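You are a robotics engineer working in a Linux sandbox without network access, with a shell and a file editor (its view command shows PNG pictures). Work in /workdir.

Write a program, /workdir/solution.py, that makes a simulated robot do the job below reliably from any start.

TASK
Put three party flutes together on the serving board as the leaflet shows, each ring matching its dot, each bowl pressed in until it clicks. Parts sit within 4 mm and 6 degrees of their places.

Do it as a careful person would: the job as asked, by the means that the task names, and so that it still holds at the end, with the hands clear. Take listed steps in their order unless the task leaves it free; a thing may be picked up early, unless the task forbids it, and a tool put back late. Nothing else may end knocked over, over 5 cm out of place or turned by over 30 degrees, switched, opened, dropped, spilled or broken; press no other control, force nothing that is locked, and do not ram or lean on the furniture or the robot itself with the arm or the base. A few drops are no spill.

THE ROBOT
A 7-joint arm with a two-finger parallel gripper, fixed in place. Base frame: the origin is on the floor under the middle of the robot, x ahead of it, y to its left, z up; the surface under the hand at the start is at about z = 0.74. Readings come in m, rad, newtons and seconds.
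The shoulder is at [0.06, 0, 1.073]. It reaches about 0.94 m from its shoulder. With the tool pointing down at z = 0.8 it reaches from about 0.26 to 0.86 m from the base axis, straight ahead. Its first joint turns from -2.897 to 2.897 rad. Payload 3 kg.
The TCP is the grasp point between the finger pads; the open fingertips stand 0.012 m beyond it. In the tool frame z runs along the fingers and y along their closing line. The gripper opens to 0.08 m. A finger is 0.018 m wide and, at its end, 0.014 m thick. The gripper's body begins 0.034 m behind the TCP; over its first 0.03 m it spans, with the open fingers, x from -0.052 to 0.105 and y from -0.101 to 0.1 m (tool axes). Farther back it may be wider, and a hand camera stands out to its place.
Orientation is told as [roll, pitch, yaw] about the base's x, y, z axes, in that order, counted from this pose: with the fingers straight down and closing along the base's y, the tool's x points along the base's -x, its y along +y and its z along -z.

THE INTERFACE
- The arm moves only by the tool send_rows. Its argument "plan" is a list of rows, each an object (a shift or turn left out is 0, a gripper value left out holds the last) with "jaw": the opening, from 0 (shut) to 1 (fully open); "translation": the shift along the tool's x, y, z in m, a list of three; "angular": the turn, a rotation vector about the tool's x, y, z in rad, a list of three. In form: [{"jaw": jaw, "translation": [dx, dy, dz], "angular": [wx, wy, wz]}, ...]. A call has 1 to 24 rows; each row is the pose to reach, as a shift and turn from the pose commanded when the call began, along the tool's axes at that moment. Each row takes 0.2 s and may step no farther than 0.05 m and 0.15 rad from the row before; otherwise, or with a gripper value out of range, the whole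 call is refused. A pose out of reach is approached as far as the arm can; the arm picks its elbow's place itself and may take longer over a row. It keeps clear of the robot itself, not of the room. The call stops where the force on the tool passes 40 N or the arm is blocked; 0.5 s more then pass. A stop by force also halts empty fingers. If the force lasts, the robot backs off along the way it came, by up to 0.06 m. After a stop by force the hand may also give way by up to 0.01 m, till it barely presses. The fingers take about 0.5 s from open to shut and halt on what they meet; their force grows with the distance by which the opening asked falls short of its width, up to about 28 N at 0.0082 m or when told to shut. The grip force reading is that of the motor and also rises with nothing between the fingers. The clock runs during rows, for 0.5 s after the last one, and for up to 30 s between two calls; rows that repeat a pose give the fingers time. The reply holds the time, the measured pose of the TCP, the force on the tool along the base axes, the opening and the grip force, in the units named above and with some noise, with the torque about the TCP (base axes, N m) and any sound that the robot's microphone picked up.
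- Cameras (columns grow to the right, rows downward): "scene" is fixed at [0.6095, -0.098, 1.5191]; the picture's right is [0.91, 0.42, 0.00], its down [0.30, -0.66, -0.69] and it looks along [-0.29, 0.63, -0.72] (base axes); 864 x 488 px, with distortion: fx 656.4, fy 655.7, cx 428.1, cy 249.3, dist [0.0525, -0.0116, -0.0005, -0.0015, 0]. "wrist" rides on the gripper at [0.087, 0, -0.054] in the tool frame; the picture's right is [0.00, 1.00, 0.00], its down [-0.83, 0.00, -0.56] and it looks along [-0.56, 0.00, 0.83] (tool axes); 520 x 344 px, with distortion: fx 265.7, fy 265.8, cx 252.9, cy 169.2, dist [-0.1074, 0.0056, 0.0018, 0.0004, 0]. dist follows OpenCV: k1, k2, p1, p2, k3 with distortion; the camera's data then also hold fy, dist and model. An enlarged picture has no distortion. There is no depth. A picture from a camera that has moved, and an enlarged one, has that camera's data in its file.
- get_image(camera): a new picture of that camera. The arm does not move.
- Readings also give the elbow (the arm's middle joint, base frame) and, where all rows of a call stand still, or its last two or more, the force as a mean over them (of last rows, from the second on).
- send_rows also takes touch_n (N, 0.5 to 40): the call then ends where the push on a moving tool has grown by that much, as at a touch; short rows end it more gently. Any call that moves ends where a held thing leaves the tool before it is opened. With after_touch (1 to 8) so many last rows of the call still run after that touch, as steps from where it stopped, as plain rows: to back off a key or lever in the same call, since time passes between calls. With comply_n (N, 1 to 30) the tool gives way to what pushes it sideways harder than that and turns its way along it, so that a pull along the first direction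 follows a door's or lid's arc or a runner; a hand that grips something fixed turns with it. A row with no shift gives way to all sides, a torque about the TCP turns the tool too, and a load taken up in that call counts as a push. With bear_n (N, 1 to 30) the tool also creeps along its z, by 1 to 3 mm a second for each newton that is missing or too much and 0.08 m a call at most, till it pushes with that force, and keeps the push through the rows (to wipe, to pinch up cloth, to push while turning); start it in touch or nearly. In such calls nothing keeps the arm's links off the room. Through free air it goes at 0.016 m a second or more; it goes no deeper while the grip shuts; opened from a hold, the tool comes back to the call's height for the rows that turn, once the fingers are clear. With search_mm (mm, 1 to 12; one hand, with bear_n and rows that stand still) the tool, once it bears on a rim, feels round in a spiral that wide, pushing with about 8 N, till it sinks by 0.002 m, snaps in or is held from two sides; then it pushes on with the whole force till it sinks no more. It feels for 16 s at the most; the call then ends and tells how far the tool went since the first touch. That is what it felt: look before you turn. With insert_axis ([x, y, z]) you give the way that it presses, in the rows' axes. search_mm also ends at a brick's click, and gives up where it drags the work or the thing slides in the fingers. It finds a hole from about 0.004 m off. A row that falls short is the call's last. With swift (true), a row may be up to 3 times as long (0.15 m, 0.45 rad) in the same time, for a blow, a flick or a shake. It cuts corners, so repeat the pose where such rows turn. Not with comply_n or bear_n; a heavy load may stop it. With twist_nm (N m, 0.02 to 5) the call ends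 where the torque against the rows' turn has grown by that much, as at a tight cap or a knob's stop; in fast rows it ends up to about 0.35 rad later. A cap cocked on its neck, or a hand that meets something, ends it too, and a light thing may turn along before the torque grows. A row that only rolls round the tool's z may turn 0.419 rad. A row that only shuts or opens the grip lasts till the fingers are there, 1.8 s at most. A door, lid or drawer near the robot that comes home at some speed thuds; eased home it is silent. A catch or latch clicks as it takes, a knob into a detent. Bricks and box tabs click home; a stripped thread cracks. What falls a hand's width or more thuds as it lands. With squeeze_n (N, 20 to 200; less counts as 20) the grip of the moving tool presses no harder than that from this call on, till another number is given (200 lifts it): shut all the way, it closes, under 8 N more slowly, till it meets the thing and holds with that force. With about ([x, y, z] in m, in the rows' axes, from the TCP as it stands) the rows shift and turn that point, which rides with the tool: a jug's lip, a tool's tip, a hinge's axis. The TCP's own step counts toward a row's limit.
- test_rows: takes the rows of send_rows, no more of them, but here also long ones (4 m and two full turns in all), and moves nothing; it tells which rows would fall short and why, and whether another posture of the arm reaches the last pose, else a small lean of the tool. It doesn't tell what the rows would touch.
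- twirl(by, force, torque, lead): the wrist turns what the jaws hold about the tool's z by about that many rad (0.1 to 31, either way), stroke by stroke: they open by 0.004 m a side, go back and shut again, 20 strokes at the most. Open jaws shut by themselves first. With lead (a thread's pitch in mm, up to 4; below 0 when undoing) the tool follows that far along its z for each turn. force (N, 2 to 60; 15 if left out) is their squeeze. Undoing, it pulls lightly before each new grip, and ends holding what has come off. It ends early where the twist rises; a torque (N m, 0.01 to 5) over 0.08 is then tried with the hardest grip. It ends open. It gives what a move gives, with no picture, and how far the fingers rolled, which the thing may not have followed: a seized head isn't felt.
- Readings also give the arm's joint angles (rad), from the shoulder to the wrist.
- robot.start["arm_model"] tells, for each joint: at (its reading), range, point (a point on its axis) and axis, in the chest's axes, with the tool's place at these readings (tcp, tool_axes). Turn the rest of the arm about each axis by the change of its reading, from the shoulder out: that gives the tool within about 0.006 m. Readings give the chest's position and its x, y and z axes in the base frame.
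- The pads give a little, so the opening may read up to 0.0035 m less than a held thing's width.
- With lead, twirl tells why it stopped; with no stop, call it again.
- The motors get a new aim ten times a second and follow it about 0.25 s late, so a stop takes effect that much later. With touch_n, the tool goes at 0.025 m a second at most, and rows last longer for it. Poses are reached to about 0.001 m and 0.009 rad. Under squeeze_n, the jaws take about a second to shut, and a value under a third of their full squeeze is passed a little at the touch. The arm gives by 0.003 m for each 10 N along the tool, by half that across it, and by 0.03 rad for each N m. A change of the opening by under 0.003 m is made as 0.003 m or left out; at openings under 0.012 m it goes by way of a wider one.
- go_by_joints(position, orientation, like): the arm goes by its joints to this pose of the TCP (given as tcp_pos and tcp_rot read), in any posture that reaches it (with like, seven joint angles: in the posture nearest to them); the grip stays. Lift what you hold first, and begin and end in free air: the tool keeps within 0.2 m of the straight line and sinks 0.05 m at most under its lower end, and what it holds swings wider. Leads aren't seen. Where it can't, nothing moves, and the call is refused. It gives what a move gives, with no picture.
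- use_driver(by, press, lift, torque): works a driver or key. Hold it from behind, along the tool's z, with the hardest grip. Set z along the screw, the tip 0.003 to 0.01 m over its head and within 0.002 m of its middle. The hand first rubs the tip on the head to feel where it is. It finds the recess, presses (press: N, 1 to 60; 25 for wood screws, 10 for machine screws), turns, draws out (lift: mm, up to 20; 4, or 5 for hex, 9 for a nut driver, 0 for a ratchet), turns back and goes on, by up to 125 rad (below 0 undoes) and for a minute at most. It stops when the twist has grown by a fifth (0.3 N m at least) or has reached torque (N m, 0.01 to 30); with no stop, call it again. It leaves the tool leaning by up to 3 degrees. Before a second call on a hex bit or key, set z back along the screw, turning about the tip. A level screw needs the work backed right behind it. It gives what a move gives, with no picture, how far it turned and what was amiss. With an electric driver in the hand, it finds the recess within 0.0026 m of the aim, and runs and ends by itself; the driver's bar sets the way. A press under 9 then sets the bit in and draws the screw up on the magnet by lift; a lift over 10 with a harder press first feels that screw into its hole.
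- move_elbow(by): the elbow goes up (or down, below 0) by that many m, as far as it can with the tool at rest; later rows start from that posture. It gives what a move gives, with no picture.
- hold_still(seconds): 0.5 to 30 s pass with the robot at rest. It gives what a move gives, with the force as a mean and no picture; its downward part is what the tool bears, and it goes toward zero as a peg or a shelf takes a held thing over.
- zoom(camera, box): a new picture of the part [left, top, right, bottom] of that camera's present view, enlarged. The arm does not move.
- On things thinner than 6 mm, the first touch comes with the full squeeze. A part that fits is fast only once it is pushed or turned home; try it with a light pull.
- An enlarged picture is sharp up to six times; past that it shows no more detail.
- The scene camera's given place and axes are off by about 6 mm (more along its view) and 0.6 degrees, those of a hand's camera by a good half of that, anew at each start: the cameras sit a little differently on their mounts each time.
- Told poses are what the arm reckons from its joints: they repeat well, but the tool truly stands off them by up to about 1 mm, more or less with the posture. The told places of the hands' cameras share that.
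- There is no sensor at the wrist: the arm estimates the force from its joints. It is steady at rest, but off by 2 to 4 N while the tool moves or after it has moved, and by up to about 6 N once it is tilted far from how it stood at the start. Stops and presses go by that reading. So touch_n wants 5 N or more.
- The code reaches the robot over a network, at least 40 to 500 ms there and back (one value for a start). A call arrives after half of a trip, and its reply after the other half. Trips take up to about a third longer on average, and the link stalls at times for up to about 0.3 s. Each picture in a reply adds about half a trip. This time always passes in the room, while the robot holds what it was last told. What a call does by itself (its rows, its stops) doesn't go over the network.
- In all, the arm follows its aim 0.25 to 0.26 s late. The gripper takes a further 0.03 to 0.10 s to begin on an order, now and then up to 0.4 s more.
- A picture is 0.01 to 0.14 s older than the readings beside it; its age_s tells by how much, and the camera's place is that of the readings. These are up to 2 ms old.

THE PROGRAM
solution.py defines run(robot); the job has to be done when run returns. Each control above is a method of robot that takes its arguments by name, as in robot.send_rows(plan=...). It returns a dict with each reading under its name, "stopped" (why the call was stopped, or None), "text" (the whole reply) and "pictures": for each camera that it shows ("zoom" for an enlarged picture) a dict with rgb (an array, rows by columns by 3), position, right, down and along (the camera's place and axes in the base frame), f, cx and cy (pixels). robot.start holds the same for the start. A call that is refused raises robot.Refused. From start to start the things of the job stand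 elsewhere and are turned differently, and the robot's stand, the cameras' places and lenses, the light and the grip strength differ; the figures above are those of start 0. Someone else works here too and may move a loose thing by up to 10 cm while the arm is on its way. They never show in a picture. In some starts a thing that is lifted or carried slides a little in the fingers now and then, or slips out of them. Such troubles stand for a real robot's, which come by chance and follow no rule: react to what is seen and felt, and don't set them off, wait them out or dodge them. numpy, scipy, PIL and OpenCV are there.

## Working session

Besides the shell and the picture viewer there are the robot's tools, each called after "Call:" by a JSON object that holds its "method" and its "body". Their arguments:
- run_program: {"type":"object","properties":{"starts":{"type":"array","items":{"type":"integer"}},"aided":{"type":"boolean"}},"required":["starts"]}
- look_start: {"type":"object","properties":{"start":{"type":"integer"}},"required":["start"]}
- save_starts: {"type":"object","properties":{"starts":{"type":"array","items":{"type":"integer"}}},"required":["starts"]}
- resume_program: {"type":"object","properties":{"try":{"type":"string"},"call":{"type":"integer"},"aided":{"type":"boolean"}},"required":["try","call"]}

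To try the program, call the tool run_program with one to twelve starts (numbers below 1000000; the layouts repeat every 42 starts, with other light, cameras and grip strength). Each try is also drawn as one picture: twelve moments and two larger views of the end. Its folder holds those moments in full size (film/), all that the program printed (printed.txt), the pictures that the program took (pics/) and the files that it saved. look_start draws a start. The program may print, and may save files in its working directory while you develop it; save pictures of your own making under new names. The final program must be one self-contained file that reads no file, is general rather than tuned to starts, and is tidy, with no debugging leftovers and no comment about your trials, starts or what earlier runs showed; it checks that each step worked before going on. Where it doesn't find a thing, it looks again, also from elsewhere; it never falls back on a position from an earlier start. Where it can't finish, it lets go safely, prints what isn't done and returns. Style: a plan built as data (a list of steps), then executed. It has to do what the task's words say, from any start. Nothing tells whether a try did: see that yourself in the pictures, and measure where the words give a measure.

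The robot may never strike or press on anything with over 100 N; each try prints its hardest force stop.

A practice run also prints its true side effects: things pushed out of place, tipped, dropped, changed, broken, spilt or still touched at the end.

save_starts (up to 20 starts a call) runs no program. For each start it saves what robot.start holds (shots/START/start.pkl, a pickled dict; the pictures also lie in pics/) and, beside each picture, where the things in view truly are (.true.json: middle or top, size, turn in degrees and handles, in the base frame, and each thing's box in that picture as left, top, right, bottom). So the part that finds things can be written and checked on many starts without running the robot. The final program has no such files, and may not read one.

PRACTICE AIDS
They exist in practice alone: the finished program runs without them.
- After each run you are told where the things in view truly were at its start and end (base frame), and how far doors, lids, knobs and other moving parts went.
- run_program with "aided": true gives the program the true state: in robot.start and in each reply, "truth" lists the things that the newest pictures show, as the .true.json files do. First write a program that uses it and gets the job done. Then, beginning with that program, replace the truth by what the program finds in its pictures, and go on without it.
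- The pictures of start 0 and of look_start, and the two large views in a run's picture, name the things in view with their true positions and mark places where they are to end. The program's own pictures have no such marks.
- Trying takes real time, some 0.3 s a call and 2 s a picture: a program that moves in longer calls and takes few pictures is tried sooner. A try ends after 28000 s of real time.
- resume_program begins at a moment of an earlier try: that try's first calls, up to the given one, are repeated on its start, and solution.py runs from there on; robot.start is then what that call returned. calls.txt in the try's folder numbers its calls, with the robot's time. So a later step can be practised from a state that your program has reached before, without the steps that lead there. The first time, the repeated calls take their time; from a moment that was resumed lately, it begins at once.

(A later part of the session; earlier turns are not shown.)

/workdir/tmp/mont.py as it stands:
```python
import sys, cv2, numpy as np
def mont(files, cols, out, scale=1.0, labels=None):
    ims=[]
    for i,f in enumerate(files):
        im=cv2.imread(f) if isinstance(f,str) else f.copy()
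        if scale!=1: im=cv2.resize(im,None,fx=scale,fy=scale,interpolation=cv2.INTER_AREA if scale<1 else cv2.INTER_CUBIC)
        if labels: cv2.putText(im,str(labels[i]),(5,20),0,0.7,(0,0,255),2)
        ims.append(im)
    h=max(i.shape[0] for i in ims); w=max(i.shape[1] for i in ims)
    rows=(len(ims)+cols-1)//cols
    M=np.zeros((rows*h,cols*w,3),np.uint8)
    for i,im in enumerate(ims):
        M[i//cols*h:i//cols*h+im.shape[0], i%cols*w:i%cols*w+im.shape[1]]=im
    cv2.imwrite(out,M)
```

```bash
cd /workdir && cat src/e_plan.py src/f_hand.py
```

```text
# ---------------------------------------------------------------- planning moves

LOW_LEVELS, HIGH_LEVELS = (0.03, 0.065, 0.12), (0.21, 0.26, 0.33)      # heights of passage over the table
SWERVES = np.stack(np.meshgrid(*[0.02 * np.arange(-12, 13)] * 2, [0.0]), axis=-1)[:, :, 0]


@dataclass
class Option:
    """One way to do something: the pose to arrive at, then those to visit in straight lines."""
    cost: float
    poses: list
    part: Thing = None
    grip: Thing = None


@dataclass
class Route:
    """Up, across and down. The crossing is a list of poses or, where the posture changes, of joint angles."""
    option: Option
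    rise: list
    crossing: list
    by_joints: bool
    descent: list


def sight(point, yaw, elevation, distance):
    """The pose from which the wrist camera looks at a point."""
    axes = turn(yaw * UP) @ FINGERS_DOWN @ turn([0, elevation + LENS_SLANT - np.pi / 2, 0])
    along = axes @ [-np.sin(LENS_SLANT), 0, np.cos(LENS_SLANT)]
    return Pose(point - distance * along - axes @ LENS, axes)


def holding(grip, thing, axes):
    """The pose, turned least from the given axes, in which a thing held as grip stands where thing does."""
    axes = least_turn(axes @ grip.axis, thing.axis) @ axes
    return Pose(thing.base - axes @ grip.base, axes)


def all_round(grip, thing, count):
    axes = least_turn(grip.axis, thing.axis)
    return [holding(grip, thing, turn(spin * thing.axis) @ axes) for spin in full_circle(count)]


def through(poses):
    return [pose for a, b in zip(poses, poses[1:]) for pose in a.line_to(b, 0.03)]


def blend(start, end, step):
    """Evenly spaced postures that lead from one to another."""
    return list(np.linspace(start, end, int(np.abs((end - start) / step).max()) + 2)[1:])


def crowding(gaps):
    return np.exp(-gaps / 0.008).sum() if gaps.min() > 0 else np.inf


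class Planner:
    """Chooses among options from one posture of the arm, and finds the way there."""

    def __init__(self, arm, room, joints, opening, held):
        self.arm, self.room, self.joints, self.opening, self.held = arm, room, joints, opening, held
        self.sideroom = room.sideroom()

    def gaps(self, path, held=None):
        rows = []
        for joints in path:
            hand = hand_balls(self.arm.tool(joints), self.opening, held)
            links = self.arm.balls(joints) + [0, 0, 0, 0.008]
            rows.append(np.r_[self.room.gaps(np.vstack([hand, links])), self.arm.own_gap(joints, hand)])
        return np.min(rows, axis=0)

    def strain(self, joints):
        """How awkward postures are, and how far from the present one."""
        return (3 * np.exp(-self.arm.leeway(joints) / 0.15).sum(-1) + 0.2 * joints[..., 2] ** 2
                + np.minimum(joints[..., 1] + 0.3, 0) ** 2 + 0.08 * np.linalg.norm(joints - self.joints, axis=-1))

    def cost_of(self, joints, poses):
        """What it costs to go from a posture straight through poses; infinite if that fails."""
        steps = through([self.arm.tool(joints)] + poses)
        path = self.arm.follow(joints, steps)
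        return crowding(self.gaps(path)) + self.strain(np.array(path)).max() if len(path) == len(steps) else np.inf

    def ranked(self, options):
        """Options with a posture for each, the cheapest first; each is worked out only as far as needed."""
        ticket = itertools.count()
        queue = [(option.cost, next(ticket), "hand", option, None) for option in options]
        heapq.heapify(queue)
        while queue:
            cost, _, stage, option, joints = heapq.heappop(queue)
            if cost == np.inf:
                return
            if stage == "hand":
                gaps = np.min([self.room.gaps(hand_balls(pose, self.opening)) for pose in option.poses], axis=0)
                heapq.heappush(queue, (cost + crowding(gaps), next(ticket), "posture", option, None))
            elif stage == "posture":
                postures, taken = self.arm.postures(option.poses[0]), []
                for joints in postures[np.argsort(self.strain(postures))]:
                    if len(taken) < 5 and all(np.abs(joints - other).max() > 0.35 for other in taken):
                        taken.append(joints)
                        heapq.heappush(queue, (cost + self.strain(joints), next(ticket), "arm", option, joints))
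            elif stage == "arm":
                total = option.cost + self.cost_of(joints, option.poses)
                heapq.heappush(queue, (total, next(ticket), "ready", option, joints))
            else:
                yield cost, option, joints

    def lowest(self, pose):
        balls = hand_balls(pose, self.opening, self.held)
        return (balls[:, 2] - balls[:, 3]).min() - self.room.table

    def climb(self, joints, level):
        """The postures on the way straight up till nothing of the hand is below a level."""
        pose = self.arm.tool(joints)
        rise = level - self.lowest(pose)
        return [joints] + (self.arm.follow(joints, pose.line_to(pose.shifted(rise * UP), 0.03)) if rise > 0 else [])

    def tolls(self, joints, lift):
        """For each swerve of a posture, how bad it is to be there: near things, out of reach or off the table."""
        pose, forearm = self.arm.tool(joints).shifted(lift), self.arm.balls(joints)[-9:] + np.r_[lift, 0]
        balls = np.vstack([hand_balls(pose, self.opening, self.held)[::-5], forearm])
        gaps = self.sideroom(balls, SWERVES).min(-1)
        stretch = np.linalg.norm(forearm[3, :3] + SWERVES - self.arm.points[0], axis=-1)
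        brink = self.room.read(self.room.to_brink, pose.place + SWERVES) if self.held else np.inf
        return (40 * np.exp(-gaps.clip(0) / 0.01) + 200 * (np.abs(stretch - 0.51) - 0.17).clip(0)
                + 3 * np.exp(-brink / 0.05) + np.linalg.norm(SWERVES, axis=-1))

    def passage(self, start, end):
        """Poses on an even slope from one posture to another that swerve round things, and postures near them."""
        sweep = [start] * 9 + blend(start, end, np.repeat([0.035, 0.07], [4, 3])) + [end] * 8
        poses = [self.arm.tool(joints) for joints in sweep]
        lows = np.array([self.lowest(pose) for pose in poses])
        lifts = np.outer(np.linspace(lows[0], lows[-1], len(lows)) - lows, UP)
        stepping = 0.15 * np.hypot(*np.mgrid[-1:2, -1:2])
        totals = [np.where(SWERVES.any(-1), 1e9, 0)]
        for joints, lift in zip(sweep[1:-1], lifts[1:-1]):
            cheapest = ndimage.grey_erosion(totals[-1], structure=-stepping, mode="nearest")
            totals.append(cheapest + self.tolls(joints, lift))
        swerves = [np.zeros(3)]
        for total in totals[::-1]:
            steps = np.linalg.norm(SWERVES - swerves[-1], axis=-1) / 0.02
            swerves.append(SWERVES.reshape(-1, 3)[np.where(steps < 1.5, total + 0.15 * steps, np.inf).argmin()])
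        swerves = ndimage.uniform_filter1d(np.array(swerves[::-1]), 3, axis=0)
        poses = [pose.shifted(shift) for pose, shift in zip(poses, (lifts + swerves)[:-1])] + poses[-1:]
        kept = [len(poses) - 1]
        for index in range(len(poses) - 2, -1, -1):
            if len(poses[index].line_to(poses[kept[0]], 0.012 if self.held else 0.025, 0.08)) > 1:
                kept.insert(0, index)
        return [poses[index] for index in kept], [sweep[index] for index in kept]

    def route(self, option, goal, level, dearest):
        """The way to an option at a level: in rows if they end in a fair posture, else by joints to the goal."""
        arm = self.arm
        rise, top = self.climb(self.joints, level), self.climb(goal, level)[-1]
        poses, postures = self.passage(rise[-1], top)
        descent = poses[-1].line_to(option.poses[0], 0.03)
        at_ends = self.gaps([rise[-1], top], self.held)
        for by_joints, margin in ((False, 0.012), (True, 0.02)):
            if by_joints:
                stops = [arm.follow(joints, [pose]) for joints, pose in zip(postures, poses)][::-4][::-1]
                if not all(stops):
                    continue
                crossing = [joints for joints, in stops]
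                path = [joints for a, b in zip(rise[-1:] + crossing, crossing) for joints in blend(a, b, 0.06)]
            else:
                crossing, path = poses, arm.follow(rise[-1], poses)
                if len(path) < len(poses):
                    continue
            down = arm.follow(path[-1], descent)
            if (np.all(self.gaps(path, self.held) > np.clip(at_ends - 0.004, 0.002, margin))
                    and len(down) == len(descent) and self.gaps(down, self.held).min() > 0
                    and option.cost + self.cost_of(down[-1], option.poses) < dearest):
                return Route(option, [arm.tool(joints) for joints in rise[1:]], crossing, by_joints, descent)
        return None

    def best(self, options, shunned):
        """The route to the best option. A load is carried low; the empty hand passes over everything."""
        tried = list(shunned)
        for cost, option, goal in self.ranked(options):
            if len(tried) > len(shunned) + 15:
                break
            if all(np.abs(goal - other).max() > 0.3 for other in tried):
                tried.append(goal)
                for level in LOW_LEVELS + HIGH_LEVELS if self.held else HIGH_LEVELS:
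                    route = self.route(option, goal, level, cost + 0.6)
                    if route:
                        return route
        return None


# ---------------------------------------------------------------- working the robot

TOUCH, KNOCK, HARDEST_PRESS = 7, 14, 32


class Hand:
    """Moves the robot and keeps track of its pose, of what it holds and of what it hears."""

    def __init__(self, robot):
        self.robot, self.arm = robot, Arm(robot.start)
        self.mounts = {"wrist": np.zeros(6), "scene": np.zeros(6)}
        self.held = None                   # the held part in the tool frame
        self.sounds = []
        self.take(robot.start)
        self.aim = self.pose

    def take(self, reply):
        self.pose = Pose(np.array(reply["tcp_pos"]),
                         Rotation.from_euler("xyz", reply["tcp_rot"]).as_matrix() @ FINGERS_DOWN)
        self.joints, self.force = np.array(reply["joint angles"]), np.array(reply["ft_force"])
        self.opening = reply["grip_width"]
        if reply.get("heard"):
            self.sounds.append(str(reply["heard"]))

    @property
    def load(self):
        """The held part in the base frame."""
        return self.held and self.held.moved(self.pose)

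    def view_of(self, picture, camera):
        view = View(picture, self.mounts[camera])
        boxes = [self.pose.out(list(itertools.product(*box))) for box in hand_boxes(self.opening)]
        wrist = np.column_stack([self.pose.out(WRIST[:, :3]), WRIST[:, 3]])
        column = [np.r_[self.arm.points[0] - drop * UP, 0.11] for drop in (0, 0.1, 0.2, 0.3)]
        view.hide(boxes, np.vstack([wrist, self.arm.balls(self.joints), column]))
        return view

    def look(self, camera="wrist", box=None):
        if box is None:
            return self.view_of(self.robot.get_image(camera=camera)["pictures"][camera], camera)
        return self.view_of(self.robot.zoom(camera=camera, box=box)["pictures"]["zoom"], camera)

    def send(self, poses, opening=None, **settings):
        """Go through poses; tell whether the last one was reached without a stop."""
        poses = [pose for a, b in zip([self.aim] + poses, poses) for pose in a.line_to(b, 0.048, 0.145)]
        jaw = {} if opening is None else {"jaw": float(np.clip(opening / OPEN, 0, 1))}
        for first in range(0, len(poses), 24):
            batch = poses[first:first + 24]
            rows = [{"translation": self.aim.into(pose.place).tolist(),
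                     "angular": turn_vector(self.aim.axes.T @ pose.axes).tolist(), **jaw} for pose in batch]
            if not self.arrive(self.robot.send_rows(plan=rows, **settings), batch[-1]):
                return False
        return True

    def arrive(self, reply, goal):
        self.take(reply)
        reached = not reply["stopped"] and "out of reach" not in reply["text"]
        self.aim = goal if reached else self.pose
        if self.held and self.opening < 0.004:
            kind, self.held = self.held.kind, None
            raise Setback(f"the {kind} left the fingers")
        return reached

    def go(self, poses, opening=None, **settings):
        if not self.send(poses, opening, **settings):
            self.wait()
            raise Setback("the arm was stopped on its way")

    def creep(self, poses):
        """Go slowly, and come back a little from anything that is met."""
        start = self.aim
        if not self.send(poses, touch_n=KNOCK):
            self.send(self.aim.line_to(start, 0.01)[:1])
            raise Setback("the hand met something on its way")

    def wait(self):
        self.send([self.aim] * 2)

    def swing(self, path):
        """Go by joints through postures that lie close enough together to be joined directly."""
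        for joints in path:
            goal = self.arm.tool(joints)
            with warnings.catch_warnings():
                warnings.simplefilter("ignore")        # a level tool's roll and yaw are one and the same
                angles = Rotation.from_matrix(goal.axes @ FINGERS_DOWN).as_euler("xyz")
            reply = self.robot.go_by_joints(position=goal.place.tolist(), orientation=angles.tolist(),
                                            like=joints.tolist())
            if not self.arrive(reply, goal) or np.abs(self.arm.balls(self.joints) - self.arm.balls(joints)).max() > 0.06:
                self.wait()
                raise Setback("the arm did not reach its posture")

    def shift(self, by, stride=0.03, **settings):
        return self.send(self.aim.line_to(self.aim.shifted(by), stride), **settings)

    def settle(self, goal, lead=np.zeros(3), within=0.0004):
        """Go to a nearby pose and work off what is left, judged at a point given in the tool frame."""
        for attempt in range(4):
            spin = goal.axes @ self.pose.axes.T if attempt == 0 else np.eye(3)
            now, wanted = self.pose.out(lead), goal.out(lead)
            if attempt and np.linalg.norm(wanted - now) < within:
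                return
            self.creep(self.aim.line_to(Pose(wanted + spin @ (self.aim.place - now), spin @ self.aim.axes), 0.02))

    def grip(self, opening):
        self.send([self.aim], opening)

    def release(self, by=0.016):
        self.held = None
        self.grip(self.opening + by)
```

```bash
cd /workdir && cat src/g_job.py
```

```text
# ---------------------------------------------------------------- the job

SIDE_GRIP_HEIGHT = 0.057                   # leaves the hand clear of the table both ways up
STEM_BOX = [128, 0, 378, 200]              # where the wrist camera shows a held bowl's stem
OPENINGS = {"foot": 0.04, "ring": 0.05, "bowl": OPEN}
PECKS = ((0, 0), (1, 0), (-1, 0), (2, 0), (-2, 0), (0, 1), (0, -1), (3, 0), (-3, 0))
TRIES = 8


def grip_on(part, height, lean):
    """The part in the tool frame, with this height of its axis between the pads."""
    axis = np.array([np.sin(lean), 0, -np.cos(lean)])
    return replace(part, base=0.002 * UP - height * axis, axis=axis)


def grips(part, by_stem=False):
    """The ways to hold a part, each with its cost."""
    leans = (0, 0.25, -0.25, 0.5, -0.45, 0.8, 1.05)
    if part.kind == "foot":
        return [(abs(lean), grip_on(part, 0.023, lean)) for lean in leans]
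    if part.kind == "ring":
        return [(abs(lean), grip_on(part, 0.002 + 0.01 * np.cos(lean) + 0.009 * abs(np.sin(lean)), lean))
                for lean in leans]
    if by_stem:
        return [(abs(lean), grip_on(part, 0.138, lean)) for lean in leans]
    return [(0.0, grip_on(part, SIDE_GRIP_HEIGHT, np.pi / 2))]


def sideways(grip):
    return grip.kind == "bowl" and grip.axis[0] > 0.9


def stand_off(pose, grip):
    """The pose before a grasp from which the wrist camera shows the whole part."""
    return pose.shifted(pose.axes @ [0.025 if sideways(grip) else 0, 0, -0.055])


class Job:
    """The steps of the job."""

    def __init__(self, robot):
        self.hand = Hand(robot)
        pictures = robot.start["pictures"]
        scene = self.hand.view_of(pictures["scene"], "scene") if "scene" in pictures else self.hand.look("scene")
        self.room = Room(scene)
        board = find_board(scene, self.room.table + Board.SIZE[2])
        if board:
            self.room.centre = (self.room.centre + board.frame.place) / 2
        self.clicked = set()
        self.lost = []                     # sorts of which the last search left some missing
        self.shunned = []                  # postures that the robot refused
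        self.board_known = False

    # ---- getting about

    def planner(self, opening):
        return Planner(self.hand.arm, self.room, self.hand.joints, opening, self.hand.held)

    def plan(self, options, opening=None):
        opening = self.hand.opening + 0.016 if self.hand.held else opening or OPEN
        return self.planner(opening).best(options, self.shunned)

    def cross(self, route):
        self.hand.go(route.rise)
        if not route.by_joints:
            self.hand.go(route.crossing, None if self.hand.held else OPEN)
            return
        try:
            self.hand.swing(route.crossing)
        except self.hand.robot.Refused as refusal:
            self.shunned += self.hand.arm.follow(route.crossing[-1], route.descent)[-1:]
            raise Setback(f"a posture was refused ({refusal})") from refusal

    def descend(self, route, opening=None):
        """Come down at the end of a route, slowly where the hand is low, and come to rest."""
        hand = self.hand
        high = [pose for pose in route.descent
                if hand_balls(pose, hand.opening, hand.held)[:, 2].min() > self.room.table + 0.06]
        hand.go(high + (high[-1:] or [hand.aim]), opening)
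        hand.creep(route.descent[len(high):])

    def look_at(self, point, aside=0.0, elevation=1.25, distance=0.4):
        """A wrist picture of a point from about this direction, or None where the arm finds no such place."""
        options = [Option(abs(yaw) + 2 * abs(tilt) + 5 * abs(step),
                          [sight(point, bearing(point) + aside + yaw, elevation + tilt, distance + step)])
                   for yaw in (0, -0.3, 0.3, -0.7, 0.7) for tilt in (0, -0.2, 0.2, -0.4)
                   for step in (0, -0.05, 0.05, 0.1, 0.17)]
        route = self.plan(options)
        if route is None:
            return None
        self.cross(route)
        self.descend(route, None if self.hand.held else OPEN)
        return self.hand.look()

    # ---- finding things

    def sweep(self):
        """Wrist pictures of the table: the middle of the work first, then farther out and from other sides."""
        middle = bearing(self.room.centre)
        side = 1 if bearing(self.hand.pose.place) > middle else -1
        for angle, reach, aside in ((0.5, 0.66, 0), (0, 0.66, 0), (-0.5, 0.66, 0), (-0.3, 0.75, -0.8),
                                    (-0.3, 0.75, 0.8), (0.3, 0.75, 0.8), (0.3, 0.75, -0.8),
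                                    (0.95, 0.7, 0), (0, 0.45, 0), (-0.95, 0.7, 0)):
            view = self.look_at(reach * heading(middle + side * angle) + self.room.table * UP, aside, 1.3, 0.5)
            if view:
                yield view

    def survey(self):
        """Find the board and the parts, map the free table and put the cameras' told places right."""
        room, views = self.room, []
        for view in self.sweep():
            views.append(view)
            room.board = room.board or find_board(view, room.table + Board.SIZE[2])
            room.observe(view)
            room.chart(view)
            if len(views) >= 3 and room.board and not room.missing(None):
                break
        if not room.board:
            raise Setback("the serving board was not found")
        room.measure_room()
        self.calibrate_wrist()
        self.calibrate_scene()
        self.board_known = True
        for view in views:
            view.remount(self.hand.mounts["wrist"])
            room.observe(view)
        room.observe(self.hand.look("scene"), fixed=True)
        for view in views:
            room.chart(view)
        room.measure_room()

    def calibrate_wrist(self):
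        """Fit the wrist camera's mount, the board and the table's height to views of the dots from all round."""
        room, views, boards = self.room, [], []
        for aside, elevation, distance in ((-1.3, 1.1, 0.36), (0, 0.95, 0.2), (1.4, 1.35, 0.22), (2.8, 1.0, 0.22)):
            view = self.look_at(room.board.frame.place, aside, elevation, distance)
            board = view and find_board(view, room.table + Board.SIZE[2])
            if view:
                room.observe(view)
                room.chart(view)
            if board:
                if boards and np.linalg.norm(board.frame.place - boards[-1].frame.place) > 0.025:
                    room.board = board
                    raise Setback("the board moved")
                room.board = board
                views.append(view)
                boards.append(board)
        if len(views) < 2:
            raise Setback("the board's dots were not seen from enough sides")

        def build(values):
            self.hand.mounts["wrist"] = values[:6] * [0.004, 0.004, 0.007, 0.007, 0.007, 0.01]
            for view in views:
                view.remount(self.hand.mounts["wrist"])
            return boards[0].nudged(values[6:9] * [0.01, 0.01, 0.001], 0.1 * values[9])

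        board = build(adjust(views, lambda values: build(values).dots, 10, (0.02, 0.01, 0.004, 0.002)))
        if np.mean([view.support(dot) for view in views for dot in board.dots]) < 0.75:
            self.hand.mounts["wrist"] = np.zeros(6)
            raise Setback("the views of the board do not agree")
        room.board, room.table = board, board.frame.place[2] - Board.SIZE[2]

    def calibrate_scene(self):
        """Turn the scene camera's told axes so that it shows the things where the wrist camera found them."""
        room, view = self.room, self.hand.look("scene")
        margin, votes = 24, 0
        for colour in TINTS:
            expected = view.cover([thing for thing in room.loose + room.board.dots if thing.colour == colour])
            seen = np.pad(view.mask(colour), margin).astype(np.float32)
            votes = votes + cv2.matchTemplate(seen, expected.astype(np.float32), cv2.TM_CCORR) / (expected.sum() + 50)
        right, down = (np.array(cv2.minMaxLoc(votes)[3]) - margin) / view.focal
        rough = self.hand.mounts["scene"] + [0, 0, 0, down, -right, 0]

        def build(values):
            self.hand.mounts["scene"] = rough + values * 0.003
            view.remount(self.hand.mounts["scene"])
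            return room.loose + room.board.dots

        build(adjust([view], build, 6, (0.006, 0.003)))

    def inspect_board(self):
        """Look at the board from above: where it lies now, and whether all that was put on it still is."""
        room = self.room
        near = (self.look_at(room.board.frame.place, aside, 1.3, 0.36) for aside in (0, 0.9, -0.9))
        for view in itertools.chain(filter(None, near), self.sweep()):
            board = fit_board([view], room.board)
            if sorted(view.support(dot) for dot in board.dots)[1] < 0.6:
                board = find_board(view, room.table + Board.SIZE[2])
            if not board:
                continue
            far = np.linalg.norm(board.frame.place - room.board.frame.place) > 0.12
            room.board = board
            if far:
                return self.inspect_board()
            for step in itertools.product(("bowl", "ring", "foot"), COLOURS):
                verdict = self.sits(view, step)
                if verdict is not None:
                    room.seated = room.seated | {step} if verdict else room.seated - {step}
            self.clicked &= room.seated
            room.observe(view, self.hand.load)
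            room.measure_room()
            self.board_known = True
            return
        raise Setback("the serving board was not found")

    def sits(self, view, step):
        """True where a view shows a part in its place, False where it shows the place empty, else None."""
        seat = self.room.board.seat(*step)
        before = [thing for thing in self.room.seats + self.room.loose + [self.hand.load]
                  if thing and view.depth(thing.middle) < view.depth(seat.middle) - 0.002]
        whole = view.cover([seat])
        shown = (whole & ~view.hidden & ~view.cover(before, 0.001)) > 0
        if not shown.sum() > 0.3 * whole.sum() > 20:
            return None
        if view.mask(seat.colour)[shown].mean() < 0.15:
            return False
        seen = fit([view], seat, ANYHOW)
        aside = np.linalg.norm(view.project(seen.middle) - view.project(seat.middle)) / view.scale(seat.middle)
        near = aside < 0.003 and np.linalg.norm(seen.middle - seat.middle) < 0.08 * view.depth(seat.middle)
        return True if near and view.support(seen) > 0.4 else None

    def examine(self, sort, place):
        """Find a part that may lie anyhow near a place, from two sides."""
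        room, views, rays = self.room, [], []
        known = room.loose + room.seats + room.board.dots
        for aside in (0.9, -0.9, 0.0):
            view = self.look_at(place, aside, 1.05, 0.3) if len(views) < 2 else None
            pixels = list(room.suspects(view, sort, known)) if view else []
            if pixels:
                views.append(view)
                rays.append(unit(view.rays(min(pixels, key=lambda p: np.linalg.norm(p - view.project(place))))))
        if len(views) < 2:
            return None
        across = [np.eye(3) - np.outer(ray, ray) for ray in rays]
        middle = np.linalg.lstsq(sum(across), sum(a @ view.camera.place for a, view in zip(across, views)), rcond=None)[0]
        axes = [UP, -UP] + [np.cos(rise) * heading(angle) + np.sin(rise) * UP
                            for rise in (-0.6, 0, 0.5, 1.0) for angle in full_circle(20)]
        guesses = [Thing(*sort, middle - SHAPES[sort[0]].waist * axis, axis) for axis in axes]

        def overlap(thing):
            return sum((2.0 * view.mask(thing.colour)[view.cover([thing]) > view.hidden] - 1).sum() for view in views)

        def support(thing):
            return np.mean([view.support(thing) for view in views])

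        thing = max((fit(views, guess, ANYHOW, reaches=(0.02, 0.01, 0.005, 0.002))
                     for guess in sorted(guesses, key=overlap)[-6:]), key=support)
        if thing.kind == "ring" and thing.axis[2] < 0:
            thing = replace(thing, base=thing.at(thing.shape.length), axis=-thing.axis)
        resting = room.at_rest(thing)
        resting = fit(views, resting, STANDING if resting.standing else LYING)
        if support(resting) > support(thing) - 0.12 and room.board.distance(np.vstack(resting.surface(16))).min() > -0.002:
            thing = resting
        lowest = np.vstack(thing.surface(16))[:, 2].min() - room.table
        return thing if support(thing) > 0.45 and -0.008 < lowest < 0.05 else None

    def search(self, sorts):
        """Look for missing parts: first around the hand, then all over the table."""
        room, tried = self.room, []
        below = np.r_[self.hand.pose.place[:2], room.table]
        for view in itertools.chain(filter(None, [self.look_at(below, 0, 1.3, 0.45)]), self.sweep()):
            room.observe(view)
            for sort in sorts:
                pixels = room.suspects(view, sort, room.loose + room.seats + room.board.dots)
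                for place in [view.on_level(pixel, room.table + 0.02) for pixel in pixels]:
                    fresh = all(other != sort or np.linalg.norm(place - spot) > 0.04 for other, spot in tried)
                    if fresh and sort in room.missing(None):
                        tried.append((sort, place))
                        thing = self.examine(sort, place)
                        if thing:
                            room.remember(thing)
            if not set(sorts) & set(room.missing(None)):
                break
        else:
            room.mistaken.clear()
        room.measure_room()

    def watch(self, wrist=True):
        """Take note of anything that has been moved; tell whether there is."""
        room, scene = self.room, self.hand.look("scene")
        changed = room.observe(scene, self.hand.load, fixed=True)
        if room.gone(scene, room.board.dots, fixed=True):
            room.in_scene -= set(room.board.dots)
            self.board_known = False
            raise Setback("the board seems to have moved")
        if wrist:
            changed |= room.observe(self.hand.look(), self.hand.load)
        return changed

    # ---- picking up and putting down

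    def pick(self, parts, by_stem=False):
        """Take up the handiest of these parts; tell whether any could be got at."""
        hand, room = self.hand, self.room
        options = [Option(cost + 0.4 * (1 + pose.axes[2, 2]), [stand_off(pose, grip), pose], part, grip)
                   for part in parts for cost, grip in grips(part, by_stem)
                   for pose in all_round(grip, part, 48 if sideways(grip) else 24)]
        opening = OPENINGS["foot" if by_stem else parts[0].kind]
        route = self.plan(options, opening)
        if route is None:
            return False
        part, grip = route.option.part, route.option.grip
        self.cross(route)
        if self.watch():
            raise Setback("something has been moved")
        self.descend(route, opening)
        view = hand.look()
        seen = fit([view], part, STANDING if part.axis[2] == 1 else LYING)
        room.remember(seen)
        if view.support(seen) < 0.5:
            room.forget(seen)
            if (view.presence(part) or 0) > 0.5:
                room.mistaken.append(part)
            raise Setback(f"the {part.kind} is not as it was seen")
        goal = holding(grip, seen, route.option.poses[-1].axes)
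        if np.linalg.norm(seen.middle - part.middle) > 0.008:
            raise Setback(f"the {part.kind} is not where it was seen")
        hand.creep(hand.aim.line_to(goal.shifted(0.002 * UP), 0.02))
        hand.settle(goal, within=0.0007)
        hand.grip(0.0)
        room.forget(seen)
        if hand.opening < 0.006:
            raise Setback(f"the fingers missed the {part.kind}")
        hand.held = replace(seen.moved(hand.pose.inverse()), axis=grip.axis)
        hand.held.base[1] = 0
        return True

    def fetch(self, sort):
        """Take up a part of this sort, first one that has strayed onto the board."""
        room = self.room
        if room.missing(None) not in ([], self.lost) or not room.parts(sort):
            self.search(room.missing(None))
            self.lost = room.missing(None)
        parts = room.parts(sort)
        parts = [part for part in parts if room.board.distance(part.base) < 0.005 or not part.standing] or parts
        if not parts:
            self.board_known = False
            raise Setback(f"no {sort[1]} {sort[0]} was found")
        if self.pick(parts):
            return
        bowls = [thing for thing in room.parts(("bowl", "pink")) if thing.standing]
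        bowls.sort(key=lambda bowl: min(np.linalg.norm(bowl.base - part.base) for part in parts))
        if not any(self.pick([bowl], by_stem=True) for bowl in bowls):
            raise Setback(f"the {sort[0]} cannot be got at")
        self.put_aside()
        raise Setback(f"a bowl had to be moved to get at the {sort[0]}")

    def check_grip(self):
        """See how the part sits in the fingers now."""
        hand = self.hand
        view, load = hand.look(), hand.load
        freedom = SLID
        best = fit([view], load, freedom, hand.pose.axes)
        for slide, tilt in itertools.product((0, 0.012, -0.012), (0, 0.25, -0.25)):
            if view.support(best) > 0.72:
                break
            spin = turn(tilt * hand.pose.axes[:, 1])
            guess = load.moved(Pose(hand.pose.place - spin @ hand.pose.place + slide * load.axis, spin))
            other = fit([view], guess, SWUNG, hand.pose.axes)
            if view.support(other) > view.support(best) + 0.1:
                best, freedom = other, SWUNG
        if view.support(best) < 0.4:
            return
        if sideways(hand.held):
            best = fit([view, hand.look(box=STEM_BOX)], best, freedom, hand.pose.axes, (0.003, 0.0015))
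        hand.held = best.moved(hand.pose.inverse())

    def visit(self, pose, hover):
        """The poses for setting the held part down: over its seat, nearly in it, and away from it."""
        level = sideways(self.hand.held)
        away = [pose.shifted(rise * UP - 0.06 * pose.axes[:, 2]) for rise in ((0.01, 0.1) if level else (0,))]
        return [pose.shifted((hover + 0.012) * UP), pose.shifted((0.002 if level else 0) * UP)] + away

    def carry(self, seats, hover):
        """Bring the held part over the handiest of these seats, given with their costs; return that seat."""
        hand = self.hand
        for _ in range(3):
            route = self.plan([Option(cost, self.visit(pose, hover), seat) for cost, seat in seats
                               for pose in all_round(hand.held, seat, 16 if cost else 48)])
            if route is None:
                return None
            self.cross(route)
            if self.watch(wrist=False):
                continue
            self.descend(route)
            self.check_grip()
            if self.line_up(route.option.part, hover):
                return route.option.part
        return None

    def line_up(self, seat, hover):
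        """Hold the part exactly over a nearby seat; tell whether there is room to set it down there."""
        hand = self.hand
        pose = holding(hand.held, seat, hand.pose.axes)
        if self.planner(hand.opening + 0.016).cost_of(hand.joints, self.visit(pose, hover)) == np.inf:
            return False
        hand.settle(pose.shifted(hover * UP), hand.held.at(seat.shape.length if seat.axis[2] < -0.9 else 0))
        return True

    def lower(self, seat, beyond):
        """Lower the held part onto its seat till it touches; return how far above the seat it ends."""
        hand = self.hand
        hand.shift((seat.base[2] - hand.load.base[2] - beyond) * UP, 0.003, touch_n=TOUCH)
        return hand.load.base[2] - seat.base[2]

    def let_go(self):
        """Open the fingers and draw back to where the wrist camera shows the part."""
        hand = self.hand
        level = sideways(hand.held)
        hand.release()
        hand.shift(-0.06 * hand.pose.axes[:, 2] + (0.01 if level else 0) * UP, 0.02)

    def put_aside(self):
        """Put the held part on a free spot: upright, else lying or at a slant from which it falls upright."""
        hand, room, seats = self.hand, self.room, []
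        slants = (np.pi / 2,) if hand.held.kind == "bowl" else (0.4, 0.8)
        leanings = [(0, 0)] + list(itertools.product(slants, full_circle(8)))
        for (rank, spot), (slant, angle) in itertools.product(enumerate(room.free_spots(hand.pose.place)), leanings):
            seat = replace(hand.held, base=spot, axis=turn(slant * heading(angle)) @ UP)
            shift = np.r_[(spot - seat.middle)[:2], room.table - np.vstack(seat.surface(24))[:, 2].min()]
            seats.append((0.2 * rank + 5 * slant, replace(seat, base=spot + shift)))
        seat = self.carry(seats, 0.006)
        if not seat:
            raise Setback(f"there is no place to put the {hand.held.kind} down")
        self.lower(seat, 0.003)
        self.let_go()
        room.remember(room.at_rest(seat))

    # ---- assembling

    def insert(self, step):
        """Put the held part into its place, and try again where it lands on an edge."""
        hand, (kind, _) = self.hand, step
        seat = self.room.board.seat(*step)
        depth = {"foot": Board.RECESS_DEPTH, "ring": SHAPES["foot"].length - RING_REST, "bowl": PIN_LENGTH}[kind]
        hover = depth + 0.005
        for ahead, aside in PECKS if self.carry([(0, seat)], hover) else ():
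            across = hand.pose.axes[:, 1]
            target = replace(seat, base=seat.base + 0.0025 * (ahead * np.cross(across, UP) + aside * across))
            if not self.line_up(target, hover):
                continue
            hand.sounds.clear()
            left = self.lower(seat, 0.0 if kind == "ring" else 0.001)
            if left < min(0.5 * depth, 0.006):
                return
            hand.shift(0.006 * UP)
        self.put_aside()
        self.board_known = False
        raise Setback(f"the {kind} did not go into its place")

    def press(self, travel):
        """Push down in small steps till a click is heard, the force is spent or the way is used up; then ease off."""
        hand = self.hand
        floor, strongest = hand.pose.place[2] - travel, hand.force[2]
        for _ in range(14):
            if hand.sounds or hand.force[2] > HARDEST_PRESS or hand.pose.place[2] < floor:
                break
            hand.shift(-0.0015 * UP)
        clicked = any(word in sound for sound in hand.sounds for word in ("snap", "click"))
        hand.shift(max(hand.pose.place[2] - hand.aim.place[2], 0) * UP)
        return clicked

    def fit_part(self, kind, colour):
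        """Put a foot, a ring or a bowl in its place at the dot of this colour."""
        hand, room, step = self.hand, self.room, (kind, colour)
        seat = room.board.seat(*step)
        if hand.held and (hand.held.sort != seat.sort or kind == "bowl" and not sideways(hand.held)):
            self.put_aside()
        if not hand.held:
            self.fetch(seat.sort)
        self.insert(step)
        if kind == "bowl" and self.press(hand.load.base[2] - seat.base[2] + 0.002):
            self.clicked.add(step)
        room.seated.add(step)
        self.let_go()
        if not self.sits(hand.look(), step):
            room.seated.discard(step)
            self.board_known = False
            raise Setback(f"the {kind} was not seen in its place")

    def press_home(self, colour):
        """Press a bowl that has not clicked yet by its rim, from above."""
        hand, room, step = self.hand, self.room, ("bowl", colour)
        rim = room.board.seat(*step).base
        opening = 2 * SHAPES["bowl"].radius - 0.017
        route = self.plan([Option(0.0, [Pose(rim + 0.024 * UP, turn(yaw * UP) @ FINGERS_DOWN)])
                           for yaw in full_circle(24)], opening)
        if route is None:
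            raise Setback("the bowl's rim cannot be got at")
        self.cross(route)
        self.descend(route, opening)
        hand.settle(route.option.poses[0])
        hand.sounds.clear()
        hand.shift(-0.016 * UP, 0.002, touch_n=TOUCH)
        if self.press(0.008):
            self.clicked.add(step)
        hand.shift(0.04 * UP)
        if step not in self.clicked:
            self.board_known = False
            raise Setback("the bowl did not click")

    def stand_clear(self):
        """Put down what is still held and lift the hand clear of everything."""
        hand = self.hand
        if hand.held:
            try:
                self.put_aside()
            except Setback:
                if hand.held:
                    hand.shift((self.room.table - hand.pose.place[2]) * UP, 0.005, touch_n=TOUCH)
                    hand.release()
        rise = self.planner(hand.opening).climb(hand.joints, HIGH_LEVELS[1])
        hand.send([hand.arm.tool(joints) for joints in rise[1:]])


@dataclass(frozen=True)
class Step:
    """A line of the plan: what to do, how to tell that it is done, and the flute that it belongs to."""
    name: str
    do: Callable
    done: Callable
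    flute: str = None


def build_plan(job):
    room = job.room
    first, _, last = (np.linalg.norm(dot.base[:2]) for dot in room.board.dots)
    order = room.board.colours[::1 if first > last else -1]        # from the far end to the near one
    plan = []
    for kind, colour in itertools.product(("foot", "ring", "bowl"), order):
        step = (kind, colour)
        plan.append(Step(f"put the {kind} at the {colour} dot", partial(job.fit_part, *step),
                         lambda step=step: step in room.seated, colour))
        if kind == "bowl":
            plan.append(Step(f"press the bowl at the {colour} dot till it clicks", partial(job.press_home, colour),
                             lambda step=step: step in job.clicked, colour))
    return plan


def execute(job, plan):
    """Always work on the first step that is not done; return those that are left."""
    setbacks = Counter()
    while True:
        left = [step for step in plan if not step.done()]
        hopeless = {step.flute for step in left if setbacks[step] >= TRIES}
        step = next((step for step in left if step.flute not in hopeless), None)
        if step is None or None in hopeless:
            return left
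        try:
            step.do()
        except (Setback, job.hand.robot.Refused) as reason:
            setbacks[step] += 1
            print(f"{step.name}: {reason}")


def run(robot):
    job = Job(robot)
    left = execute(job, [Step("find the board and the parts", job.survey, lambda: job.board_known)])
    if not left:
        plan = [Step("look the board over", job.inspect_board, lambda: job.board_known)] + build_plan(job)
        left = execute(job, plan)
    job.stand_clear()
    print("Not done: " + "; ".join(step.name for step in left) if left else "The three flutes are put together.")
```

```bash
cd /workdir && cat mk.sh && cat dev/extra.py && cat dev/rec.py && cat dev/dbg.py && cat tmp/s.sh && ls && ./mk.sh dev/extra.py && rm -f trace.txt
```

```text
#!/bin/bash
cd /workdir
if [ "$1" = final ]; then cat src/*.py > solution.py; else cat src/*.py dev/rec.py $@ > solution.py; fi
python3 -c "import ast;ast.parse(open('/workdir/solution.py').read())" && python3 -c "exec(open('/workdir/solution.py').read())" && echo built
_cg = Job.check_grip
def _zooms(self):
    if self.hand.held.kind == "bowl" and sideways(self.hand.held):
        for b in ([178,0,328,100],[178,100,328,200],[148,160,358,300]): self.hand.look(box=b)
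    self.hand.look("scene")
def _cg2(self):
    _cg(self); _zooms(self)
Job.check_grip = _cg2
_pick = Job.pick
def _pick2(self, *a, **k):
    r = _pick(self, *a, **k)
    if r: self.hand.look(); _zooms(self)
    return r
Job.pick = _pick2


# ================= development recorder (never part of the final program)
import pickle as _pk, time as _time, traceback as _tb
np.set_printoptions(precision=4, suppress=True, linewidth=200)
_TR = open("trace.txt", "w"); _print = print
def print(*a, **k):
    _print(*a, **k, file=_TR); _TR.flush()
    if not str(a[0]).startswith("  "): _print("#%d" % _S["n"], *a, **k)
_LOG = []; _S = {"n": 0, "clock": 0, "job": None, "truth": None}
class _Robot:
    def __init__(self, robot):
        self._r = robot; self.start = robot.start; self.Refused = robot.Refused
        _LOG.append(("start", {k: v for k, v in robot.start.items() if k != "pictures"}))
    def __getattr__(self, name):
        f = getattr(self._r, name)
        def call(**kw):
            _S["n"] += 1
            try:
                r = f(**kw)
            except self.Refused as e:
                print("   REFUSED", name, e); raise
            _S["clock"] = r.get("clock", _S["clock"])
            if r.get("truth"): _S["truth"] = r["truth"]
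            if r.get("stopped") or r.get("heard"):
                print("      #%d stop=%s heard=%s F=%s" % (_S["n"], r.get("stopped"), r.get("heard"), r.get("ft_force")))
            _LOG.append(("call", _S["n"], name, {k: v for k, v in kw.items() if k != "plan"}, {k: v for k, v in r.items() if k != "pictures"}))
            return r
        return call
def _fmt(a):
    if isinstance(a, Thing): return "%s/%s@%s^%s" % (a.kind, a.colour, a.base.round(4), a.axis.round(3))
    if isinstance(a, list) and a and isinstance(a[0], Thing): return "[%d %s]" % (len(a), a[0].kind)
    if isinstance(a, list) and a and isinstance(a[0], tuple) and isinstance(a[0][1], Thing): return "[%d %s]" % (len(a), a[0][1].kind)
    if isinstance(a, list) and len(a) > 4: return "[%d]" % len(a)
    if isinstance(a, Route): return "Route(joints=%s n=%d rise=%d z=%s)" % (a.by_joints, len(a.crossing), len(a.rise), a.option.poses[0].axes[:, 2].round(2))
    if isinstance(a, View): return "view"
    if isinstance(a, float): return "%.4f" % a
    return str(a)
def _wrap(cls, name, after=None):
    f = getattr(cls, name)
    def g(self, *a, **k):
        t = _time.process_time(); n = _S["n"]
        try:
            r = f(self, *a, **k)
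        except Setback:
            print("   #%d-%d t=%.0f %s(%s) RAISED" % (n, _S["n"], _S["clock"], name, ", ".join(map(_fmt, a)))); raise
        print("   #%d-%d t=%.0f cpu=%.1f %s(%s) -> %s %s" % (n, _S["n"], _S["clock"], _time.process_time() - t, name, ", ".join(map(_fmt, a)), _fmt(r), after(self) if after else ""))
        return r
    setattr(cls, name, g)
def _plain(t): return t and (t.kind, t.colour, t.base.copy(), t.axis.copy())
def _state():
    j = _S["job"]
    if j is None or not hasattr(j, "room"): return None
    r = j.room
    return dict(loose=[_plain(t) for t in r.loose], held=_plain(j.hand.held), seated=set(r.seated), table=r.table,
                board=r.board and (r.board.frame.place, r.board.frame.axes, r.board.colours), centre=r.centre, bare=np.packbits(r.bare))
_view_of = Hand.view_of
def _rec_view(self, picture, camera):
    P = dict(picture); P["rgb"] = cv2.imencode(".png", np.asarray(P["rgb"], np.uint8))[1]
    _LOG.append(("view", _S["n"], camera, P, dict(pose=(self.pose.place, self.pose.axes), joints=self.joints, opening=self.opening,
                 mounts={k: v.copy() for k, v in self.mounts.items()}, room=_state(), truth=_S["truth"])))
    return _view_of(self, picture, camera)
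Hand.view_of = _rec_view
_init = Job.__init__
def _job_init(self, robot): _S["job"] = self; _init(self, robot)
Job.__init__ = _job_init
_loose = lambda j: "\n" + "\n".join("        " + _fmt(t) for t in j.room.loose)
_brd = lambda j: "board %s %.2f %s" % (j.room.board.frame.place, np.degrees(bearing(j.room.board.frame.axes[:, 0])), j.room.board.colours)
for _n, _a in dict(survey=_loose, calibrate_wrist=lambda j: "%s %s" % (j.hand.mounts["wrist"], _brd(j)), calibrate_scene=lambda j: j.hand.mounts["scene"],
                   inspect_board=_brd, examine=None, sits=None, search=_loose, plan=None, watch=None, pick=lambda j: "w=%.4f q=%s" % (j.hand.opening, j.hand.joints.round(2)),
                   check_grip=lambda j: _fmt(j.hand.held), carry=lambda j: "q=%s" % j.hand.joints.round(2), lower=lambda j: j.hand.force, press=lambda j: j.hand.force,
                   put_aside=None, fit_part=None, press_home=None, stand_clear=None).items():
    if hasattr(Job, _n): _wrap(Job, _n, _a)
_run = run
def run(robot):
    try:
        _run(_Robot(robot))
    except Exception:
        print(_tb.format_exc())
    print("END calls=%d clock=%.0f cpu=%.0f" % (_S["n"], _S["clock"], _time.process_time()))
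    _pk.dump(_LOG, open("log.pkl", "wb"))
import sys,pickle,json,glob,time,os
sys.path.insert(0,'/workdir/tmp')
from mont import mont
exec(compile(''.join(open(f).read() for f in sorted(glob.glob('/workdir/src/*.py'))),'sol','exec'))
np.set_printoptions(precision=4,suppress=True,linewidth=200)
def pose_of(r): return Pose(np.array(r['tcp_pos']),Rotation.from_euler('xyz',r['tcp_rot']).as_matrix()@FINGERS_DOWN)
def mkview(P,mount,pose,w):
    v=View(P,mount); v.hide([pose.out(list(itertools.product(*b))) for b in hand_boxes(w)],[]); return v
def draw(v,things,up=1):
    im=(np.clip(v.rgb,0,1)[...,::-1]*255).astype(np.uint8); im[v.hidden>0]//=2
    im=cv2.resize(im,None,fx=up,fy=up,interpolation=cv2.INTER_CUBIC)
    for t in things:
        for p in v.rim(t,300)[0]: cv2.circle(im,tuple(np.round((p+.5)*up-.5).clip(-9999,9999).astype(int).tolist()),0,(255,0,0),-1)
        for p in v.edges(t,0.003)[0]: cv2.circle(im,tuple(np.round((p+.5)*up-.5).astype(int).tolist()),0 if up<2 else 1,(0,255,0),-1)
    return im
class Log:
    def __init__(s,run):
        s.dir=sorted(glob.glob(f'/workdir/runs/{run}'))[-1]; s.L=pickle.load(open(s.dir+'/log.pkl','rb'))
        class R: start=s.L[0][1]
        s.R=R; s.views={e[1]:e for e in s.L if e[0]=='view'}; s.calls={e[1]:e for e in s.L if e[0]=='call'}
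    def hand(s,n):
        _,_,cam,P,st=s.views[n]; h=Hand(s.R); h.pose=h.aim=Pose(*st['pose']); h.joints=st['joints']; h.opening=st['opening']; h.mounts=st['mounts']
        if st['room'] and st['room']['held']: h.held=Thing(*st['room']['held'])
        return h
    def view(s,n):
        _,_,cam,P,st=s.views[n]; P=dict(P,rgb=cv2.imdecode(P['rgb'],1)); return s.hand(n).view_of(P,cam)
    def room(s,n):
        st=s.views[n][4]['room']; r=Room(s.view(min(k for k in s.views if s.views[k][2]=='scene')))
        r.loose=[Thing(*t) for t in st['loose']]; r.seated=st['seated']; r.table=st['table']; r.centre=st['centre']
        r.board=st['board'] and Board(Pose(*st['board'][:2]),st['board'][2]); r.bare=np.unpackbits(st['bare'])[:r.bare.size].reshape(r.bare.shape)>0
        r.measure_room(); return r
    def truth(s,n): return s.views[n][4]['truth']
def mapim(room):
    im=np.zeros((*room.bare.shape,3),np.uint8); im[room.to_clutter>0]=(90,60,60); im[room.bare]=150
    for x in room.loose: cv2.circle(im,tuple(((x.base[:2]+1.3)/CELL).round().astype(int).tolist()),2,{'foot':(0,200,255),'ring':(255,0,0),'bowl':(0,0,255)}[x.kind],-1)
    if room.board: paint(im,hull((room.board.corners()[:,:2]+1.3)/CELL),(255,255,255))
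    return cv2.resize(im[::-1][:220,70:],None,fx=2,fy=2,interpolation=cv2.INTER_NEAREST)
#!/bin/bash
# short report of runs
for d in /workdir/runs/$1*; do echo "== $(basename $d): $(tail -2 $d/trace.txt | cut -c1-150 | tr '\n' ' ')"; awk '/^   #/{n=$1} /^[a-zA-Z]/ && !/^END|^The three|^Not done/{print "    " n " " $0} /REFUSED|passed its limit|press_home|put_aside|heard=[a-z]/ && !/heard=snap/{print $0}' $d/trace.txt | cut -c1-200 | head -${2:-12}; done
dev
mk.sh
pics
runs
shots
solution.py
src
start0
tmp
built
```

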